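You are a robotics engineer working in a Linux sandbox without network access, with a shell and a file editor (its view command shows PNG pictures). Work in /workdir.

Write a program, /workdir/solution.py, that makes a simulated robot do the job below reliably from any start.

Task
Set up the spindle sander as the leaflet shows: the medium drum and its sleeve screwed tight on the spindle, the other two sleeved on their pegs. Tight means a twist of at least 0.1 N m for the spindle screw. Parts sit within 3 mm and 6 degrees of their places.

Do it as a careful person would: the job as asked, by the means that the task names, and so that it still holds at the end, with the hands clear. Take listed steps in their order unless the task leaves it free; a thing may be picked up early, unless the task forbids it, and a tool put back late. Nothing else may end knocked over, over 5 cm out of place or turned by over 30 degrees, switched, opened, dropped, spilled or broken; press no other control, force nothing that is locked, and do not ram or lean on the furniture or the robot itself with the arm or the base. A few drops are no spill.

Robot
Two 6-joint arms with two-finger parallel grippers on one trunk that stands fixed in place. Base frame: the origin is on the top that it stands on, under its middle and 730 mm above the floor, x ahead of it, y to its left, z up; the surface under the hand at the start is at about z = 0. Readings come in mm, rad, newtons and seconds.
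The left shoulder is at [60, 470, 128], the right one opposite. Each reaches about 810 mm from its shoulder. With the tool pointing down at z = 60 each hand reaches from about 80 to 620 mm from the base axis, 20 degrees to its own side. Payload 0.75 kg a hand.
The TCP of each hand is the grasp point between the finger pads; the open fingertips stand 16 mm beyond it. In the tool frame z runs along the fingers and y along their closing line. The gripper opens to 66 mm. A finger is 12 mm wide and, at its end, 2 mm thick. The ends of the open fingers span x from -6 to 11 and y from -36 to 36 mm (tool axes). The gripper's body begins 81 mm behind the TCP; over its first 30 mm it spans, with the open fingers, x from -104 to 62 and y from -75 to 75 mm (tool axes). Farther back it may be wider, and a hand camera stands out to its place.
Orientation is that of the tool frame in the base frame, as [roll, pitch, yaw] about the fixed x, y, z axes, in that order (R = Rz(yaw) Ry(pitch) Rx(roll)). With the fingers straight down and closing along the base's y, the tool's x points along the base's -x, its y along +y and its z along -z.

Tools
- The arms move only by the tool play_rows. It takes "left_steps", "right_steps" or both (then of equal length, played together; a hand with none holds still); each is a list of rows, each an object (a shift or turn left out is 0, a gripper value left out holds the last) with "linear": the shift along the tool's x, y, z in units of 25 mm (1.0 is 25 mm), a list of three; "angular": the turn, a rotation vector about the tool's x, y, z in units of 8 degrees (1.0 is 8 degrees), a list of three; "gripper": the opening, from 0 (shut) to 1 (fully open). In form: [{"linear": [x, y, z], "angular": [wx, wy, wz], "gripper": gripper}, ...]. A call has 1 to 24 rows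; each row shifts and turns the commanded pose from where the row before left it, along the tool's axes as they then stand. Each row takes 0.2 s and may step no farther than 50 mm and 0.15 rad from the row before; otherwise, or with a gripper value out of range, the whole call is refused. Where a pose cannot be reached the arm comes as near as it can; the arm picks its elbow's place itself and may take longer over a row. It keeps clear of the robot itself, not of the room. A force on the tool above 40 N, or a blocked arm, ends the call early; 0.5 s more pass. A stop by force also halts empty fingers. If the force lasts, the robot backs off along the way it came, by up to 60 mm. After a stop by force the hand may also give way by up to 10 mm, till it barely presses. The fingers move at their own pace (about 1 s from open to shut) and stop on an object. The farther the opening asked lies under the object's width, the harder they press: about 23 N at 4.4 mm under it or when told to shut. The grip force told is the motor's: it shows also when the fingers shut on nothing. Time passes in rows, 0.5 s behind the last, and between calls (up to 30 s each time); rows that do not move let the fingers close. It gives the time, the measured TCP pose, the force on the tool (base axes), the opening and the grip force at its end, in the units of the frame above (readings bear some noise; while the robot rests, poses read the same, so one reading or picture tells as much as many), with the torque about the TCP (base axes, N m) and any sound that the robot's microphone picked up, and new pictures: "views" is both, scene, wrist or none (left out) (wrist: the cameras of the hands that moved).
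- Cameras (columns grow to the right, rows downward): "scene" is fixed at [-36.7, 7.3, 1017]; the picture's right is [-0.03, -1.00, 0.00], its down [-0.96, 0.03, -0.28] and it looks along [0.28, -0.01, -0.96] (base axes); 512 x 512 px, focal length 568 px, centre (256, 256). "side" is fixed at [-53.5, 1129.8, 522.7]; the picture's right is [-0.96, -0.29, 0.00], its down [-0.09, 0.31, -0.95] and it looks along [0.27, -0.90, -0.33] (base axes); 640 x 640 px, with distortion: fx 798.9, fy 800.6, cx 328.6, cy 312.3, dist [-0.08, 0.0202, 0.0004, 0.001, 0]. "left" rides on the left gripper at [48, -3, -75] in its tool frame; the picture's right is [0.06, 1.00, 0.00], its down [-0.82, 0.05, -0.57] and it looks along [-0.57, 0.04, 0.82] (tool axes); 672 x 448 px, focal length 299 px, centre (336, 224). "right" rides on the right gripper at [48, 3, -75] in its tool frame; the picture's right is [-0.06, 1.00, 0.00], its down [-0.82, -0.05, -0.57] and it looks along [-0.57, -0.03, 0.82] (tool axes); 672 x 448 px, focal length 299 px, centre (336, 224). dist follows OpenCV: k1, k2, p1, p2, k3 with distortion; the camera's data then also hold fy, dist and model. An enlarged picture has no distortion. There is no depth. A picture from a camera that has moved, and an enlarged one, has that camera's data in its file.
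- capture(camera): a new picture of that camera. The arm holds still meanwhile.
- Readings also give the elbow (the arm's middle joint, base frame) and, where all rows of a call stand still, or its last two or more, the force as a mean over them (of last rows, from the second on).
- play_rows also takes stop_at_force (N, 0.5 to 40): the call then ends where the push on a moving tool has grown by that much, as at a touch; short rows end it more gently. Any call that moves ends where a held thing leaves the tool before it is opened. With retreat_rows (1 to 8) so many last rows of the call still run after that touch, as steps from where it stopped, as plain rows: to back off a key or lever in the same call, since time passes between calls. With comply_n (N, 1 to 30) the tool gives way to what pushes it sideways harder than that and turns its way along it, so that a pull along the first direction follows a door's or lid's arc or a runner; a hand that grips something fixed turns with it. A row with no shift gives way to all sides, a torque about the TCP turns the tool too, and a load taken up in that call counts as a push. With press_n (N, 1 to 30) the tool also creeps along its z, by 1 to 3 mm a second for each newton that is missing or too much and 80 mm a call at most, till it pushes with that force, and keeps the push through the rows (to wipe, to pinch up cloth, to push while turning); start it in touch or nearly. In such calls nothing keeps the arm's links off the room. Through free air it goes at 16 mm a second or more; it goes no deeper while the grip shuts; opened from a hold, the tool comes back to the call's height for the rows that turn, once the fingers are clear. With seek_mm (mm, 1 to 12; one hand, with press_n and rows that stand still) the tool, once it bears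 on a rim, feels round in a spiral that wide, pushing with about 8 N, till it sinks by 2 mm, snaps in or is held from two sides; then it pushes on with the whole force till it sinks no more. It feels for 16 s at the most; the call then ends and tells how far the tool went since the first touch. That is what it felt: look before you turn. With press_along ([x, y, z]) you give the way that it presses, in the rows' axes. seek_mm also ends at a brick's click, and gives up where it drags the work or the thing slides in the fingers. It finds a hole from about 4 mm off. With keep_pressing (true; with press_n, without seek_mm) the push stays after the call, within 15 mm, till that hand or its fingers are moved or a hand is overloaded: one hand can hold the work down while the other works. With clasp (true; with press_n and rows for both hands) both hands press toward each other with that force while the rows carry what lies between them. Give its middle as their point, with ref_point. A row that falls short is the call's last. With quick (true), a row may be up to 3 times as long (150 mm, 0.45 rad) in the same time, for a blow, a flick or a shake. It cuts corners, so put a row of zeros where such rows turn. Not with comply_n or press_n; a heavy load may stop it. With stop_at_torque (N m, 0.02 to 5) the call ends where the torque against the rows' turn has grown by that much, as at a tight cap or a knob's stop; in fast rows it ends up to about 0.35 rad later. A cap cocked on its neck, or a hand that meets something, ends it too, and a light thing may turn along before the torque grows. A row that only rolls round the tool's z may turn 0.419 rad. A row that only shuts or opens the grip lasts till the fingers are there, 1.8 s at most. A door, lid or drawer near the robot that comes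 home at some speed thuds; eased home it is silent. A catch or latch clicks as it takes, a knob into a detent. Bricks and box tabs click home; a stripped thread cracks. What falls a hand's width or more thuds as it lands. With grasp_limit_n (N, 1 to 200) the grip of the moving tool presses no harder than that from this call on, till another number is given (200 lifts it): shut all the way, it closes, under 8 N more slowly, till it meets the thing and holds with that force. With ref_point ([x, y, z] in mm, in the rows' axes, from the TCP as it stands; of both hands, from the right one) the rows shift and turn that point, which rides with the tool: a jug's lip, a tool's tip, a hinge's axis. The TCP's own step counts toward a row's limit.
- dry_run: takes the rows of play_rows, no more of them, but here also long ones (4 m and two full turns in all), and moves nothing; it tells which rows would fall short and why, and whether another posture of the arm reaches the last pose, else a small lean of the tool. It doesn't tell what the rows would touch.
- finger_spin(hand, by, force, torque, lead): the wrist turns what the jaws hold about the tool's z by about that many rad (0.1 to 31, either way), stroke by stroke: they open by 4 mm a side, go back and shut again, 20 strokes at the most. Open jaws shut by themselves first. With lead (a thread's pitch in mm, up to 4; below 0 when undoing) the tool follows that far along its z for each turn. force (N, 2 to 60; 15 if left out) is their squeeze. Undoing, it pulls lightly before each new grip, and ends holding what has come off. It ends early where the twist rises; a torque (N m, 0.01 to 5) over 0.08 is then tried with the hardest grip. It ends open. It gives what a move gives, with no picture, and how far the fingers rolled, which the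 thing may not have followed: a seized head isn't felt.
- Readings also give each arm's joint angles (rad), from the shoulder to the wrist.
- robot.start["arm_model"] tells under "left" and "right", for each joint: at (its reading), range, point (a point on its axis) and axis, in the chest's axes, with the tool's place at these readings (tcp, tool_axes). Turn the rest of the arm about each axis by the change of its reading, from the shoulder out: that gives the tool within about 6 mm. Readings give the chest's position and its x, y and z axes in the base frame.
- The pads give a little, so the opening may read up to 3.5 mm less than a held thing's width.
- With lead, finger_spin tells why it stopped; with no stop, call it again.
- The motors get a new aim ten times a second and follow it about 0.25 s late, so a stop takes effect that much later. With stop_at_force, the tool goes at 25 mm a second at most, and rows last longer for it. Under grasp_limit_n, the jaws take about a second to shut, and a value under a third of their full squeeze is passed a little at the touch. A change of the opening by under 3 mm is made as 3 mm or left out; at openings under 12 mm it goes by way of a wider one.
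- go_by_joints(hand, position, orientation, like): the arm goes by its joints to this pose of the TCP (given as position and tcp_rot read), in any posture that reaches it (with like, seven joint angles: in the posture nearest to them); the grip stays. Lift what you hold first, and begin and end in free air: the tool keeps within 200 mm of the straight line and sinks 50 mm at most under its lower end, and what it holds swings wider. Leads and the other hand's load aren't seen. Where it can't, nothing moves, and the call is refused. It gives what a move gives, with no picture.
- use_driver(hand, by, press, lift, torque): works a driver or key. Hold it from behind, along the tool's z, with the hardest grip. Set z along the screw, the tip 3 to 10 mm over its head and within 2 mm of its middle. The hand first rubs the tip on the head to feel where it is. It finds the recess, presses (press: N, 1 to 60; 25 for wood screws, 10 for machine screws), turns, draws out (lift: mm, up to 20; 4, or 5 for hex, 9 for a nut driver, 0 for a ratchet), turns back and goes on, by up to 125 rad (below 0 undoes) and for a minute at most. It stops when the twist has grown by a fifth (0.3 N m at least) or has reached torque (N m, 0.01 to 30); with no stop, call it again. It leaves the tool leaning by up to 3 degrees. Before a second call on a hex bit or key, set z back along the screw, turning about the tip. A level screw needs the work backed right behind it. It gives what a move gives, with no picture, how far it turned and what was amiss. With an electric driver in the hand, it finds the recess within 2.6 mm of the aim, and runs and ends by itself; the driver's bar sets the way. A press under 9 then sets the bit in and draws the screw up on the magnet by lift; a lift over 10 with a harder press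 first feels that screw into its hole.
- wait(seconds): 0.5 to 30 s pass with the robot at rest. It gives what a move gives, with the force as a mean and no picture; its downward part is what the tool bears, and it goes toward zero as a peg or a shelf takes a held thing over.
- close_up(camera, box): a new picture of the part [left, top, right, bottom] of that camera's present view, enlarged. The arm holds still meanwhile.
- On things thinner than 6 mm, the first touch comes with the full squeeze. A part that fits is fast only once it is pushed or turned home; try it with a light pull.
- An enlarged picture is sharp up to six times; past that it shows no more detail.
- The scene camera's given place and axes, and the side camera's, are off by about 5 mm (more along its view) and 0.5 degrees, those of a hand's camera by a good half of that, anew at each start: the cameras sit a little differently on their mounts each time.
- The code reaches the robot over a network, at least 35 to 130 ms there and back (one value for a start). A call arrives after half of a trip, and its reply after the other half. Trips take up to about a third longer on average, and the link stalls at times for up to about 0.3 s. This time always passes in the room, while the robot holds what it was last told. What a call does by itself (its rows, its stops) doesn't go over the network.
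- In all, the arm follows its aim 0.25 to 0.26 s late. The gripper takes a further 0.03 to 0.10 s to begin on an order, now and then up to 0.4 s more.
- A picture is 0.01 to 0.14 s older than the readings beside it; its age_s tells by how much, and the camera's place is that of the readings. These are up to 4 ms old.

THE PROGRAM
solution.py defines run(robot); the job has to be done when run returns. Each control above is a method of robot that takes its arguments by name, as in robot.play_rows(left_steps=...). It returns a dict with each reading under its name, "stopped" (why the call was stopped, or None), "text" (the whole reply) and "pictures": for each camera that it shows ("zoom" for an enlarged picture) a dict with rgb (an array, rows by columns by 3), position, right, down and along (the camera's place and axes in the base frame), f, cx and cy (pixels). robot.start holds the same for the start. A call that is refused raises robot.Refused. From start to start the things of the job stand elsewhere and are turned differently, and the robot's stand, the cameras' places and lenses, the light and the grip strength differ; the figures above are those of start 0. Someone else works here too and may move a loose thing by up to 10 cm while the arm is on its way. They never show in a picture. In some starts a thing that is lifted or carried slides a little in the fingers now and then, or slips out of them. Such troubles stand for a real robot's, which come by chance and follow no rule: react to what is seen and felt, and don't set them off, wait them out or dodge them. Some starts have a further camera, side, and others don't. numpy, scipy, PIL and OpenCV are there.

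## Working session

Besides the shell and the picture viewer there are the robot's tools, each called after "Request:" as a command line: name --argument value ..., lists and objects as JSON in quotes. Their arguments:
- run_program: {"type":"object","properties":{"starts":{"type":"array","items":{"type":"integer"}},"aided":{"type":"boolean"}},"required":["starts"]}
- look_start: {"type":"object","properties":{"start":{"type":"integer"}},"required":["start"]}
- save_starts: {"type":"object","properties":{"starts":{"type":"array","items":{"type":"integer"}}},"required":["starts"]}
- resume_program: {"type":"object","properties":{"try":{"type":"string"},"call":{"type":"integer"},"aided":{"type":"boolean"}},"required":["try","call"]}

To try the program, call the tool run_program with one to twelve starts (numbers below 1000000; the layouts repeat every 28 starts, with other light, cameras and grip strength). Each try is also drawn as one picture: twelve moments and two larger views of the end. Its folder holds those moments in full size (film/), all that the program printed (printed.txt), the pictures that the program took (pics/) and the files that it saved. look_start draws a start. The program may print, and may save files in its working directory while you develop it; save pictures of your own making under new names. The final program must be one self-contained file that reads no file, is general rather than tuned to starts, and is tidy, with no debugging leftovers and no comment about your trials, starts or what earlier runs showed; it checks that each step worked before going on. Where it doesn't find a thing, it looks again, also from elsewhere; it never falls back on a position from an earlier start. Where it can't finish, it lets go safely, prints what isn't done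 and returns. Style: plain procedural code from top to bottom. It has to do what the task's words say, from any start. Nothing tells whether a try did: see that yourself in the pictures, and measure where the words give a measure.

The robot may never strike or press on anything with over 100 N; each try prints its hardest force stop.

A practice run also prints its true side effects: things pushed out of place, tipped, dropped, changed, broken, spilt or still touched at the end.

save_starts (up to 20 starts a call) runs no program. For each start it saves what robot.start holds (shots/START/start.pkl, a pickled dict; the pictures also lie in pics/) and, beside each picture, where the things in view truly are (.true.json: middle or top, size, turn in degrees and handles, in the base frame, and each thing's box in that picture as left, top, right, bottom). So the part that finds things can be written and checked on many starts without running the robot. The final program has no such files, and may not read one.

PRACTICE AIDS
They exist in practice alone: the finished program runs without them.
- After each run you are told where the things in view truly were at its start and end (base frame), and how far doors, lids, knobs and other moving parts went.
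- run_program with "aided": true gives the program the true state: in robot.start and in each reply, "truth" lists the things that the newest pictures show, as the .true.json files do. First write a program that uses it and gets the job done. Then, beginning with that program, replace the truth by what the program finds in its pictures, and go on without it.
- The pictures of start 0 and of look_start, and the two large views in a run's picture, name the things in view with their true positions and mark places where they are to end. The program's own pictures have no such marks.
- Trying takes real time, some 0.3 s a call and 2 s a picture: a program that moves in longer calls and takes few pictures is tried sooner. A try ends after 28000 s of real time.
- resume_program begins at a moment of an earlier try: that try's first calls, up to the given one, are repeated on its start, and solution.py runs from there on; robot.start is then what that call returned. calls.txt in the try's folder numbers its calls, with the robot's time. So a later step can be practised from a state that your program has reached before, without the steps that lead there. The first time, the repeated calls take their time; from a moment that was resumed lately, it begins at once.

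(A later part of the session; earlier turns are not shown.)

```bash
cd /workdir && sed -n 1121,1720p solution.py
```

```text
    return share > 0.45 and moved < 1.8


def top_unmoved(arm, pic):
    """Whether a picture shows the held sleeve's top where it was measured. Its drum hides its lower end."""
    known = invert(arm.mount) @ arm.grasp
    pose, share = fit_part(pic, arm.held, known, [1.5, 0.4, 1.5, 0.005, 0.005, 0.001], 3, arm.width, 20)
    return share > 0.5 and np.linalg.norm((pose - known)[:3, 3]) < 1.8


# ---------------------------------------------------------------- mapping the bench with the scene camera

def bench_picture(robot, whole):
    """The work area in one sharp picture, joined from enlarged tiles of the scene camera's view."""
    side, back = len(whole.free), invert(whole.view)
    area = project(whole, carry(back, corners_of(slab(frame(origin=BENCH_MIDDLE), WORK_HALF, 0, 90))))
    low, high = np.clip(area.min(0), 0, side), np.clip(area.max(0), 0, side)
    counts = np.ceil((high - low) / (TILE * whole.f / carry(back, BENCH_MIDDLE)[2]) - 0.2).astype(int)
    step = int(min(np.ceil(((high - low) / counts).max()), side // counts.max()))
    origin = np.clip(np.round((low + high - step * counts) / 2), 0, side - step * counts).astype(int)
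    hull, tiles = cv2.convexHull(area.astype(np.float32)), {}
    for column, row in np.ndindex(*counts):
        corner = origin + step * np.array([column, row])
        if cv2.pointPolygonTest(hull, (corner + step / 2).tolist(), True) > -0.4 * step:
            reply = robot.close_up(camera='scene', box=np.r_[corner, corner + step].tolist())
            tiles[column, row] = reply['pictures']['zoom']
    (column, row), first = next(iter(tiles.items()))
    size = len(first['rgb'])
    rgb, taken = np.zeros((counts[1] * size, counts[0] * size, 3), np.uint8), np.zeros(counts[::-1], bool)
    for (i, j), tile in tiles.items():
        rgb[j * size:(j + 1) * size, i * size:(i + 1) * size], taken[j, i] = tile['rgb'], True
    pic = as_picture(dict(first, rgb=rgb, cx=first['cx'] + column * size, cy=first['cy'] + row * size))
    pic.free &= cv2.erode(np.kron(taken, np.ones((size, size), np.uint8)), np.ones((9, 9), np.uint8)) > 0
    return pic


def from_above(pic, middle, half, grain):
    """A picture as taken from the same place looking straight down: half mm round a point, grain mm a pixel."""
    eye, axes = pic.view[:3, 3], np.array([[0, -1, 0], [-1, 0, 0], [0, 0, -1.0]])
    size = (2 * np.broadcast_to(half, 2)[::-1] / grain).astype(int)
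    f, centre = (eye[2] - middle[2]) / grain, (size - 1) / 2 - ((middle - eye) @ axes)[:2] / grain
    rays = np.dstack([(np.stack(np.meshgrid(*map(np.arange, size)), -1) - centre) / f, np.ones(size[::-1])])
    pixels = np.clip(project(pic, rays @ axes.T @ pic.view[:3, :3]), -9, 9999).astype(np.float32)
    coarser = grain * pic.f / np.linalg.norm(middle - eye)
    image = sample(cv2.GaussianBlur(pic.image, (0, 0), 0.45 * coarser) if coarser > 1.6 else pic.image, pixels)
    free = cv2.remap(pic.free.view(np.uint8), pixels, None, cv2.INTER_NEAREST)
    free = cv2.erode(free, np.ones((5, 5)), borderValue=0) > 0
    return Record(image=image, f=f, centre=centre, view=frame(axes, eye), free=free, held=None, maps=None)


def silhouette(pic, points):
    """Which pixels the hull of these points covers."""
    mask = np.zeros(pic.free.shape, np.uint8)
    pixels = np.clip(project(pic, carry(invert(pic.view), points)), -9999, 9999)
    return cv2.fillConvexPoly(mask, cv2.convexHull(pixels.round().astype(np.int32)), 1) > 0


def within(pic, points):
    """A picture in which only what lies in front of the hull of these points counts."""
    return Record(**{**vars(pic), 'free': pic.free & silhouette(pic, points), 'maps': None})


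def corners_of(solid, margin=0):
    """Points whose hull is a box or cylinder, grown by a margin."""
    pose, half, is_round = solid
    plan = circle_edges([0, 0, 0], 1, 20)[:, :2] if is_round else [(-1, -1), (-1, 1), (1, -1), (1, 1)]
    return carry(pose, np.array([(x, y, z) for x, y in plan for z in (-1, 1)]) * (half + margin))


def tints(pic, grain):
    """Brightness, redness and yellowness of each pixel against its surroundings, as logarithms."""
    logs = np.log(pic.image + 3) @ TINT
    weight = pic.free.astype(np.float32)
    for _ in range(2):
        around = [cv2.blur(cv2.blur(layer, (int(90 / grain),) * 2), (int(90 / grain),) * 2)
                  for layer in (logs * weight[..., None], weight)]
        found = logs - around[0] / (around[1][..., None] + 1e-4)
        weight = pic.free / (1 + np.square(found / np.float32([0.3, 0.1, 0.1])).sum(2) ** 2)
    return found


def peaks(pic, strength, spread, count):
    """Directions from the camera to the clearest blobs of a map that are some pixels wide."""
    smooth = cv2.GaussianBlur(strength * pic.free, (0, 0), spread)
    smooth -= cv2.blur(smooth, (2 * int(3 * spread) + 1,) * 2)
    tops = (smooth == cv2.dilate(smooth, np.ones((2 * int(spread) + 3,) * 2))) & (smooth > 0.1 * smooth.max())
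    pixels = np.argwhere(tops)[np.argsort(-smooth[tops])[:count], ::-1]
    return np.c_[(pixels - pic.centre) / pic.f, np.ones(len(pixels))] @ pic.view[:3, :3].T


def at_level(pic, ray, level):
    return pic.view[:3, 3] + ray * (level - pic.view[2, 3]) / ray[2]


def match(pic, guesses, outline, reach, doubt):
    """The pose in the base frame that fits best, starting from the guesses, and its share of the outline."""
    pose = slide_outline(pic, [invert(pic.view) @ guess for guess in guesses], outline, reach)
    pose, share, _ = fit_outline(pic, pose, outline, doubt)
    return pic.view @ pose, share


def spot_sander(cell, pic):
    """The sander's pose, searched all over a picture, or None."""
    def outline(eye):
        return sander_edges(eye, cell.fitted)

    top, square = from_above(pic, BENCH_MIDDLE + SANDER_LEVEL * UP, WORK_HALF, 4), rectangle_edges(0, [82.5, 82.5], 8)
    found = [(None, 0.55)]
    for x, y in np.ndindex(2, 5):
        guesses = [invert(top.view) @ frame(about_z(a * DEG), (230 + 200 * x, 200 * y - 400, SANDER_LEVEL))
                   for a in range(0, 90, 5)]
        place = (top.view @ slide_outline(top, guesses, lambda eye: square, 28))[:3, 3]
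        guesses = [frame(about_z(a * DEG), place) for a in range(0, 360, 4)]
        found.append(match(from_above(pic, place, 230, 1.6), guesses, outline, 8, [9, 9, 12, 0.04, 0.04, 0.05]))
    pose = max(found, key=lambda choice: choice[1])[0]
    if pose is None:
        return None
    pose = match(from_above(pic, pose[:3, 3], 230, 0.7), [pose], outline, 2, [4, 4, 10, 0.04, 0.04, 0.02])[0]
    return frame(pose[:3, :3], at_level(pic, pose[:3, 3] - pic.view[:3, 3], SANDER_LEVEL))


def spot_board(cell, pic):
    """The poses of the board and of the leaflet behind it. The leaflet's is None if it does not show."""
    top = from_above(pic, BENCH_MIDDLE + BOARD_TOP * UP, np.add(WORK_HALF, 60), 2)
    mask_solids(top, sander_solids(cell))
    guesses = [frame(about_z(a * DEG), BENCH_MIDDLE + BOARD_TOP * UP) for a in np.arange(-12, 12.1, 0.75)]
    board, share = match(top, guesses, board_edges, 80, [9, 9, 9, 0.006, 0.006, 0.02])
    if share < 0.45:
        return None, None
    middle = at_level(pic, board[:3, 3] - pic.view[:3, 3], BOARD_TOP)
    board = frame(about_z(np.arctan2(board[1, 0], board[0, 0])), middle)
    guesses = [board @ frame(about_z(a * DEG), (LEAFLET_FOOT, y, -BOARD_TOP))
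               for a in range(-10, 11) for y in range(-240, 241, 40)]
    leaflet, share = match(top, guesses, leaflet_edges, 16, [9, 9, 4, 0.006, 0.02, 0.02])
    return board, leaflet if share > 0.5 else None


def mask_solids(pic, solids, margin=3):
    for solid in solids:
        corners = corners_of(solid, margin)
        pic.free &= ~silhouette(pic, np.minimum(corners, [np.inf, np.inf, min(pic.view[2, 3] - 20, 280)]))


def floor_under(cell, name, place):
    """The level of what a part would rest on at a place, and the headings in which the board's edge falls off there."""
    local = carry(invert(cell.board), place)[:2]
    if name in STANDS and name != 'screw' and np.linalg.norm(local - STANDS[name][:2]) < 20:
        return BOARD_TOP + STANDS[name][2], []
    outward = [cell.board[:2, axis] * np.sign(local[axis])
               for axis in np.flatnonzero(np.abs(np.abs(local) - BOARD_HALF) < PARTS[name].r)]
    return BOARD_TOP * (np.abs(local) < BOARD_HALF).all(), [np.arctan2(y, x) for x, y in outward]


def set_on(name, axes, place, floor):
    """A part's pose with these axes and its middle over a place, touching the floor."""
    pose = frame(axes, place - axes[:, 2] * THINGS[name].h / 2)
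    return shifted(pose, (floor - foot_level(name, pose)) * UP)


def resting(name, place, floor, heading=0.0, tilt=0.0):
    """The same with its axis tilted toward a heading."""
    return set_on(name, about_z(heading) @ about_y(tilt), place, floor)


def stances(pic, name, ray, floor, slopes=()):
    """The ways in which a part could rest on a line of sight, in groups of like ones, each with how usual it is.

    slopes are the headings toward which it may lean off the board's edge.
    """
    if name == 'screw':
        groups = [(1, [(floor, h, SCREW_TILT) for h in HEADINGS]), (0.7, [(floor, 0, 0)]), (0.7, [(floor, 0, np.pi)])]
    elif PARTS[name].h > 30:
        groups = [(1, [(floor, 0, 0)]), (1, [(floor, h * DEG, np.pi / 2) for h in range(0, 180, 10)]),
                  (0.7, [(floor, h, tilt * DEG) for h in HEADINGS[::3] for tilt in (6, 13)])]
    else:
        groups = [(1, [(floor, 0, 0)]), *((1, [(0, h, tilt * DEG) for tilt in (20, 30, 40, 50)]) for h in slopes),
                  (0.7, [(floor, h, tilt * DEG) for h in HEADINGS[::2] for tilt in (12, 25, 40, 60)])]
    groups = [(usual, [resting(name, np.zeros(3), *stance) for stance in group]) for usual, group in groups]
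    return [(usual, [shifted(pose, at_level(pic, ray, middle_of(name, pose)[2]) * [1, 1, 0]) for pose in group])
            for usual, group in groups]


def likeness_of(colour, tint):
    usual, spread = np.float32(COLOURS[colour])
    return np.exp(-0.5 * np.square((tint - usual) / spread).sum(2))


def body_of(pic, name, pose, margin=0):
    """Which pixels a part covers when it is grown by a margin."""
    part = PARTS[name]
    screw = [(SHANK_RADIUS, 0, SHANK_LENGTH), (part.r, SHANK_LENGTH, part.h)]
    return np.any([silhouette(pic, corners_of(cylinder(pose, *piece), margin))
                   for piece in (screw if name == 'screw' else [(part.r, 0, part.h)])], 0)


def colour_fit(pic, likeness, name, pose):
    """How much of its colour there is on a part's outline, and how much just outside it."""
    part = PARTS[name]
    inner, whole, outer = (body_of(pic, name, pose, margin) for margin in (0, 1.5, 6))
    inner &= ~np.all([silhouette(pic, corners_of(cylinder(pose, part.bore, z, z))) for z in (0, part.h)], 0)
    return [likeness[area & pic.free].sum() / (area.sum() + 1) for area in (inner, outer & ~whole)]


def slide_body(pic, name, guesses, reach):
    """Slides each guess over a view from above by up to reach pixels.

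    Returns the pose at which colour best tells the part's body from its surroundings, and how well from 0 to 1.
    """
    logs, (first, second) = np.log(pic.image + 3), np.triu_indices(4)
    logs = np.dstack([np.ones_like(logs[..., 0]), logs - logs.mean((0, 1))])
    layers = np.moveaxis(logs[..., first] * logs[..., second] * pic.free[..., None], 2, 0).copy()
    best = guesses[0], 0.0
    for pose in guesses:
        body, around = (np.float32(body_of(pic, name, pose, margin)[reach:-reach, reach:-reach]) for margin in (0, 5))
        inside, sums = (np.dstack([cv2.matchTemplate(layer, area, cv2.TM_CCORR) for layer in group]).astype(float)
                        for area, group in ((body, layers[:4]), (around, layers)))
        moments = np.zeros((*inside.shape, 4))
        moments[..., first, second] = moments[..., second, first] = sums
        weights = np.linalg.solve(moments + np.diag([1, *[COLOUR_NOISE ** 2 * around.sum()] * 3]), inside[..., None])
        explained = (inside * weights[..., 0]).sum(2) - inside[..., 0] ** 2 / (sums[..., 0] + 1)
        share = explained / (body.sum() * (1 - body.sum() / around.sum()) + 1) * sums[..., 0] / around.sum()
        if share.max() > best[1]:
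            shift = np.subtract(np.unravel_index(share.argmax(), share.shape), reach)[::-1]
            grain = (pic.view[2, 3] - middle_of(name, pose)[2]) / pic.f
            best = shifted(pose, pic.view[:3, :2] @ shift * grain), share.max()
    return best


def match_stances(pic, name, groups, hiding, by_body):
    """For each group of stances how well it fits and the best pose, told by the part's body or by its outline.

    The hiding solids are left out of the picture.
    """
    part, middle, found = PARTS[name], middle_of(name, groups[0][1][0]), []
    size = (30, 0.8 if by_body else 0.35) if name == 'screw' else (part.h / 2 + part.r + 40, 0.6)
    near = from_above(pic, middle, *size)
    mask_solids(near, hiding)
    for usual, guesses in groups:
        if by_body:
            pose, share = slide_body(near, name, guesses, 12)
            found.append((usual * (share - 0.2) / 0.6, pose))
            continue
        doubt = UPRIGHT_DOUBT if len(guesses) == 1 else LYING_DOUBT if usual == 1 else LEANING_DOUBT
        pose, share = match(near, guesses, lambda eye: part_edges(name, eye), 36 if part.h > 30 else 24, doubt)
        body = body_of(near, name, pose)
        found.append((usual * share * min(1.5 * (body & near.free).sum() / (body.sum() + 1), 1), pose))
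    return found


def upright_guesses(cell, top, name):
    """Poses in which a part may stand on the board, told by the circles of its top in a view from above."""
    part = PARTS[name]
    scale = top.f / max(top.view[2, 3] - BOARD_TOP - part.h, 50)
    edges = np.vstack([circle_edges([0, 0, 0], radius * scale, int(12 + 3 * radius)) for radius in (part.r, part.bore)])
    half = int(part.r * scale) + 2
    kernels = np.zeros((8, 2 * half + 1, 2 * half + 1), np.float32)
    np.add.at(kernels, (ways_of(edges[:, 3:]), *(np.round(edges[:, 1::-1]).astype(int) + half).T), 1)
    support = sum(cv2.filter2D(layer, -1, kernel) for layer, kernel in zip(edge_maps(top), kernels))
    rays = peaks(top, support[1:-1, 1:-1], 1.5, 3)
    floors = [floor_under(cell, name, at_level(top, ray, BOARD_TOP + part.h))[0] for ray in rays]
    return [resting(name, at_level(top, ray, floor + part.h), floor) for ray, floor in zip(rays, floors)]


def spot_on_bench(cell, pic, names):
    """Poses in which the named parts may lie on the bench or the board, as (score, name, pose)."""
    top = from_above(pic, BENCH_MIDDLE + 30 * UP, np.add(WORK_HALF, 90), 1.2)
    hiding = sander_solids(cell) + fixed_solids(cell)
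    hiding.append(cylinder(cell.board @ frame(origin=(*STANDS['screw'][:2], 0)), STAND_RADIUS, 0, STANDS['screw'][2]))
    mask_solids(top, hiding)
    bench = frame(origin=BENCH_MIDDLE + cell.board[:3, 3] * [0, 1, 0])
    top = within(top, corners_of(slab(bench, BENCH_HALF, 0, 0)))
< truncated lines 272-311 >
...ches = match_stances(within(pic, table_top), name, stances(top, name, ray, 0), posts, False)
        found += [(share - 0.2, pose) for share, pose in matches]
    return [(score, name, cell.sander @ pose) for score, pose in found]


def covers(pic, name, pose, point):
    """Whether a point lies within a part, just beyond its ends or behind it."""
    point, eye = carry(invert(pose), [point, pic.view[:3, 3]])
    return behind_cylinder(point[None], eye, PARTS[name].r, -10, PARTS[name].h + 10)[0]


def spot_parts(cell, pic, names, least=0.18, sought=None):
    """The poses of those of the named parts that a picture shows with at least that score.

    The sought part is looked for on top of the sander as well.
    """
    choices = spot_on_bench(cell, pic, names) + (spot_on_sander(cell, pic, sought) if sought else [])
    choices = [(score * 0.6 ** sum(np.linalg.norm(middle_of(name, pose) - place) < 20 for place in cell.misses[name]),
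                name, pose) for score, name, pose in choices]
    found = {}
    for score, name, pose in sorted(choices, key=lambda choice: -choice[0]):
        taken = any(covers(pic, other, known, middle_of(name, pose)) for other, known in found.items())
        if score > least and name not in found and not taken:
            found[name] = pose
    return found


def spot_driver(cell, pic):
    """The pose in which the driver stands in its block or lies on the bench or the sander, or None."""
    top, middle = from_above(pic, BENCH_MIDDLE + 30 * UP, np.add(WORK_HALF, 90), 1.2), DRIVER.grip * UP
    likeness, found = likeness_of('blue', tints(top, 1.2)), [(cell.stand, 1.0)]
    for ray in peaks(top, likeness, 16, 4):
        place = at_level(top, ray, SANDER_LEVEL + DRIVER.r)
        if (np.abs(carry(invert(cell.sander), place)[:2]) > TABLE_HALF).any():
            on_board = (np.abs(carry(invert(cell.board), at_level(top, ray, 30))[:2]) < BOARD_HALF).all()
            place = at_level(top, ray, DRIVER.r + BOARD_TOP * on_board)
        near = from_above(pic, place, 240, 1.0)
        for dip in (-10, 0, 10):
            guesses = [frame(about_z(heading * DEG) @ about_y((dip - 90) * DEG), place) for heading in range(0, 360, 4)]
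            pose, share = match(near, guesses, handle_outline(0, False), 30, [3, 9, 9, 0.05, 0.1, 0.02])
            found.append((pose @ frame(origin=-middle), share))
    handles = [within(top, corners_of(slab(pose, (DRIVER.r,) * 2, HANDLE_LOW, DRIVER.h))).free for pose, _ in found]
    scores = [share * likeness[area].sum() / (area.sum() + 1) for (_, share), area in zip(found, handles)]
    return found[np.argmax(scores)][0] if max(scores) > 0.08 else None


def loose_names(cell):
    return [name for name in PARTS if name not in cell.fitted and all(arm.held != name for arm in cell.arms)]


def survey(cell, sought=None):
    """Parks the arms and maps the bench anew. Returns whether the sander and the board are known."""
    for arm in cell.arms:
        park(cell, arm)
    pic = bench_picture(cell.robot, cell.camera)
    pic.view = shifted(pic.view, cell.scene_shift)
    for arm in cell.arms:
        pic.free &= ~silhouette(pic, carry(tool_now(arm), 1.15 * hand_shape(FULL_OPENING)[:, :3]))
    sander, marks = spot_sander(cell, pic), [[0, 0, 0], [PLATE_END, 0, 0]]
    if sander is not None and (not cell.mapped or np.abs(carry(sander - cell.sander, marks)[:, :2]).max() > 10):
        cell.sander = sander
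        if not cell.mapped:
            board, cell.leaflet = spot_board(cell, pic)
            if board is None:
                return False
            cell.board, cell.stand, cell.driver, cell.mapped = board, stand_on(board), stand_on(board), True
        cell.sander = shifted(sander, -sander_gap(cell.board, sander) * UP)
    if sought == 'driver':
        cell.driver, sought = spot_driver(cell, pic), None
    if cell.mapped:
        cell.parts.update(spot_parts(cell, pic, loose_names(cell), sought=sought))
    return cell.mapped


# ---------------------------------------------------------------- choosing a hand and a grasp

def grasp_pose(name, lean):
    """The tool's pose in a part's frame when it holds the part at that lean."""
    axes = pointing_down(0, lean)
    return frame(axes, THINGS[name].grip * UP - axes @ THINGS[name].pad)


def lean_of(grasp):
    """The lean at which the tool holds a part, from the part's pose in its frame."""
    return np.arctan2(-grasp[0, 2], -grasp[2, 2])


def tip_level(tool, opening=0):
    """The height of the fingertips' lowest corner."""
    return carry(tool, FINGER_TIP + [[x, y * (opening / 2 + 2), 0] for x in (-5, 5) for y in (-1, 1)])[:, 2].min()


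def way_out(tool):
    """The steepest direction in which the tool can leave a part that lies between its fingers."""
    return unit(UP - tool[:3, 1] * tool[2, 1])


def way_back(tool):
    """The direction in which the tool backs off a part so that its camera keeps that in view."""
    return -tool[:3, 2] if tool[2, 0] < 0 else way_out(tool)


def foot_level(name, pose):
    """The height of a part's lowest point."""
    part, slant = THINGS[name], np.hypot(*pose[:2, 2])
    rims = [(0, SHANK_RADIUS), (SHANK_LENGTH, part.r)] if name == 'screw' else [(0, part.r), (part.h, part.r)]
    return min(pose[2, 3] + z * pose[2, 2] - radius * slant for z, radius in rims)


def off_the_ground(name, pose, tool):
    """A grasp raised so that the fingertips stay above what the part lies or leans on."""
    floor = foot_level(name, pose)
    if name == 'washer' and abs(floor - BOARD_TOP - STANDS[name][2]) < 4:
        floor = BOARD_TOP
    if 0.4 < abs(pose[2, 2]) < 0.96 and floor < BOARD_TOP / 2:
        floor += BOARD_TOP
    low = floor + 0.3 - tip_level(tool, opening_for(name) * (abs(tool[2, 1]) > 0.1))
    return shifted(tool, max(low, 0) / way_out(tool)[2] * way_out(tool))


def opening_for(name):
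    return 34 if name == 'screw' else min(FULL_OPENING, 2 * THINGS[name].r + 18)


def release_level(name, grasp):
    """The level on the sander at which a part is let go."""
    return max(PARTS[name].seat[2], PARTS[name].stop - tip_level(invert(grasp)))


def pose_cost(solids, hand, tool, heights, shape):
    """How awkward the poses at these heights above a tool pose are; infinite if one cannot be taken."""
    joints = [joints_of(hand, shifted(tool, height * way_out(tool))) for height in heights]
    room = min(joint_room(q) for q in joints)
    if room < 0.02:
        return np.inf
    gaps = np.min([room_to(solids, hand, q, shape) for q in joints], axis=0)
    ends = carry(tool, shape[:FINGER_END_POINTS, :3])
    for back, half, row in zip(solids.back[:SURFACES], solids.half, gaps):
        if carry(back, ends)[:, 2].min() > half[2] - 6:
            row[:FINGER_END_POINTS] = np.inf
    gaps = gaps.min(1)
    if gaps.min() < -4:
        return np.inf
    crowding = 8 / (np.clip(gaps, 0, 30) + 2) - 0.25 - 2 * np.minimum(gaps, 0)
    failures = sum(other == hand and np.abs(q - joints[0]).max() < 0.25 for other, q in solids.shunned)
    return 0.3 / (min(room, 0.5) + 0.05) + crowding.sum() + 0.1 * abs(joints[0][5]) + 2 * failures ** 2


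def shun(cell, arm, tool):
    """Notes a pose at which something went wrong, so that other ways are preferred."""
    cell.shunned.append((arm.hand, joints_of(arm.hand, tool)))


def best_pick(solids, hand, name, pose, lean):
    """The cost, the part's pose and the tool's pose of the best way to take a part at that lean."""
    part, shape = PARTS[name], hand_shape(opening_for(name))
    ends = [pose] if name in ('screw', 'clamp disc') else [pose, pose @ frame(about_y(np.pi), part.h * UP)]
    choices = [(np.inf, None, None)]
    for end in ends:
        for heading in np.arctan2(-end[2, 1], -end[2, 0]) + HEADINGS:
            turned = end @ frame(about_z(heading))
            tool = turned @ grasp_pose(name, lean)
            if tool[2, 2] < -np.cos(52 * DEG) and abs(tool[2, 1]) < (0.51 if part.h > 30 else 0.13):
                tool = off_the_ground(name, turned, tool)
                cost = pose_cost(solids, hand, tool, (0, 25, 60), shape) + 2 * (1 + tool[2, 2]) + 7.5 * abs(tool[2, 1])
                choices.append((cost + 1.0 * (cost < np.inf and headroom(hand, tool) < 90), turned, tool))
    return min(choices, key=lambda choice: choice[0])


def headroom(hand, tool, way=UP):
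    """How far the tool can go one way from a pose, up to 100 mm."""
    return next((h for h in range(100, 0, -10) if joint_room(joints_of(hand, shifted(tool, h * way))) > 0), 0)


def look_pose(solids, hand, tool):
    """The pose backed off from a grasp, from which the camera overlooks the part and what is round it."""
    way, shape = way_back(tool), hand_shape(FULL_OPENING)
    poses = [shifted(tool, rise * way_out(tool) + (100 - rise) * way) for rise in (0, 25, 50)]
    poses += [shifted(tool, height * way_out(tool)) for height in (80, 70)]
    costs = [pose_cost(solids, hand, pose, (0,), shape) + i for i, pose in enumerate(poses)]
    return poses[np.argmin(costs)] if min(costs) < np.inf else shifted(tool, 60 * way_out(tool))


def best_seat(cell, solids, arm, name, grasp):
    """The cost and the held part's pose of the best heading at which to fit it with the sander in view."""
    part, shape = PARTS[name], hand_shape(2 * PARTS[name].r + 5)
    level = release_level(name, grasp)
    heights = np.linspace(0, max(part.entry + 35 - level, 50), 3)
    pic = Record(**{**vars(arm.camera), 'free': arm.camera.free.copy(), 'held': (name, invert(arm.mount) @ grasp)})
    mask_fingers(pic, arm.mount, 2 * part.r)
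    seats = [seat_pose(cell.sander, name, level) @ frame(about_z(heading)) for heading in HEADINGS]
    choices = [(pose_cost(solids, arm.hand, seat @ invert(grasp), heights, shape), seat) for seat in seats]
    best = np.inf, None
    for cost, seat in sorted(choices, key=lambda choice: choice[0]):
        if cost < best[0]:
            views = [seat @ frame(origin=(part.entry + h - level) * UP) @ invert(grasp) @ arm.mount for h in (-5, 20)]
            count = min(len(visible_edges(pic, invert(view) @ cell.sander, lambda eye: sander_edges(eye, cell.fitted)))
                        for view in views)
            if count > 34 and cost + (45 / count) ** 4 < best[0]:
                best = cost + (45 / count) ** 4, seat
    return best


def fitting_leans(name):
    """The leans at which a part may be fitted, each with its cost. At these the camera sees its lower end."""
    if name == 'screw':
        return [(lean * DEG, abs(lean + 50) / 10) for lean in (-62, -58, -54, -50, -46, -42)]
    if PARTS[name].h > 30:
        return [(lean * DEG, abs(lean) / 12) for lean in (-60, -52, -45, -30, 0, 8, 15, 22, 30)]
    return [(lean * DEG, abs(lean) / 7) for lean in (-30, -22, -15, -8, 0, 8, 15, 22, 30)]


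def fitting_ways(cell, solids, name):
    """The arms and leans with which a part can be fitted, each with its cost, the cheapest first."""
    ways = [(cost + best_seat(cell, solids, arm, name, invert(grasp_pose(name, lean)))[0], arm, lean)
            for arm in cell.arms for lean, cost in fitting_leans(name)]
    return sorted((way for way in ways if way[0] < np.inf), key=lambda way: way[0])


def plan_pick(solids, ways, name, pose):
    """The cheapest of the ways, with the pick from a pose counted in; the cost is infinite if there is none."""
    best = Record(cost=np.inf)
    for cost, arm, lean in ways:
        if cost + 0.5 < best.cost:
            pick_cost, turned, tool = best_pick(solids, arm.hand, name, pose, lean)
            if cost + pick_cost < best.cost:
                best = Record(cost=cost + pick_cost, arm=arm, pose=turned, tool=tool, lean=lean, rest=None)
    return best


def rough_picks(cell, solids, pose):
    """For each arm the best way to take the screw by its middle, any way round, only to move it."""
    shape, picks = hand_shape(opening_for('screw')), []
    pose = pose @ frame(about_z(np.arctan2(-pose[2, 1], -pose[2, 0])))
    for arm in cell.arms:
        choices = []
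        for heading, lean, aside in product(np.arctan2(pose[1, 2], pose[0, 2]) + HEADINGS, ROUGH_LEANS, (0, -3.5, 3.5)):
            axes = pointing_down(heading, lean)
            pad = np.add(PARTS['screw'].pad, [aside - 1, 0, 0])
            tool = off_the_ground('screw', pose, frame(axes, middle_of('screw', pose) - axes @ pad))
            askew = abs(np.sin(2 * angle_between(axes[:, 1], pose[:3, 2])))
            cost = pose_cost(solids, arm.hand, tool, (0, 25, 60), shape) + 3 * (askew + abs(lean)) + abs(aside) / 5
            choices.append(Record(cost=AWKWARD + cost, arm=arm, pose=pose, tool=tool, lean=lean))
        picks.append(min(choices, key=lambda choice: choice.cost))
    return picks


def free_spots(cell, solids, name):
    """Places on the board that are clear of everything, spread well apart, the most open first."""
    reach = np.subtract(BOARD_HALF, 40)
    spots = carry(cell.board, [(x, y, 0) for x in np.linspace(-reach[0], reach[0], 13)
                               for y in np.linspace(-reach[1], reach[1], 37)])
    room = np.minimum(distances(solids, spots + 5 * UP)[2:].min(0) - THINGS[name].r, 70)
    chosen = []
    for i in np.argsort(np.linalg.norm(spots - REST_NEAR, axis=1) / 20 - room):
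        if room[i] > 18 and all(np.linalg.norm(spots[i] - spot) > 50 for spot in chosen):
            chosen.append(spots[i])
    return chosen


def rests_at(name, spot, lying):
    """The poses in which a part can be set down on a spot, in groups that differ only by a turn about its axis."""
    if not lying:
        return [[resting(name, spot, spot[2], heading) for heading in HEADINGS]]
    tilt = SCREW_TILT if name == 'screw' else np.pi / 2
    return [[resting(name, spot, spot[2], heading, tilt) @ frame(about_z(spin)) for spin in (0, np.pi)]
            for heading in HEADINGS[::2]]


def rest_cost(solids, hand, name, grasp, rest):
    tool = rest @ invert(grasp)
    if tool[2, 2] > 0.01:
        return np.inf
    shape = hand_shape(opening_for(name), name if name == 'driver' else None, grasp)
    return pose_cost(solids, hand, tool, (0, 25, 50), shape) + 2 * (1 + tool[2, 2])


def rest_choices(cell, solids, name, away_from=None):
    """Groups of poses in which a part could be set down, each with what that costs in itself."""
    spots = [spot for spot in free_spots(cell, solids, name)
             if away_from is None or np.linalg.norm(spot - away_from) > 150]
    standing = [(0, group) for spot in spots[:24] for group in rests_at(name, spot, False)]
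    lying = [(3 * (name != 'screw'), group) for spot in spots[:12] for group in rests_at(name, spot, True)]
    return lying if name in ('screw', 'driver') else standing + lying if PARTS[name].h > 30 else standing


def easiest_rest(cell, solids, arm):
    """The pose in which the held part is set down most easily. If none bears it, it is left to tip over."""
    name = arm.held
    tipping = [set_on(name, pointing_down(heading) @ arm.grasp[:3, :3], spot, spot[2])
```

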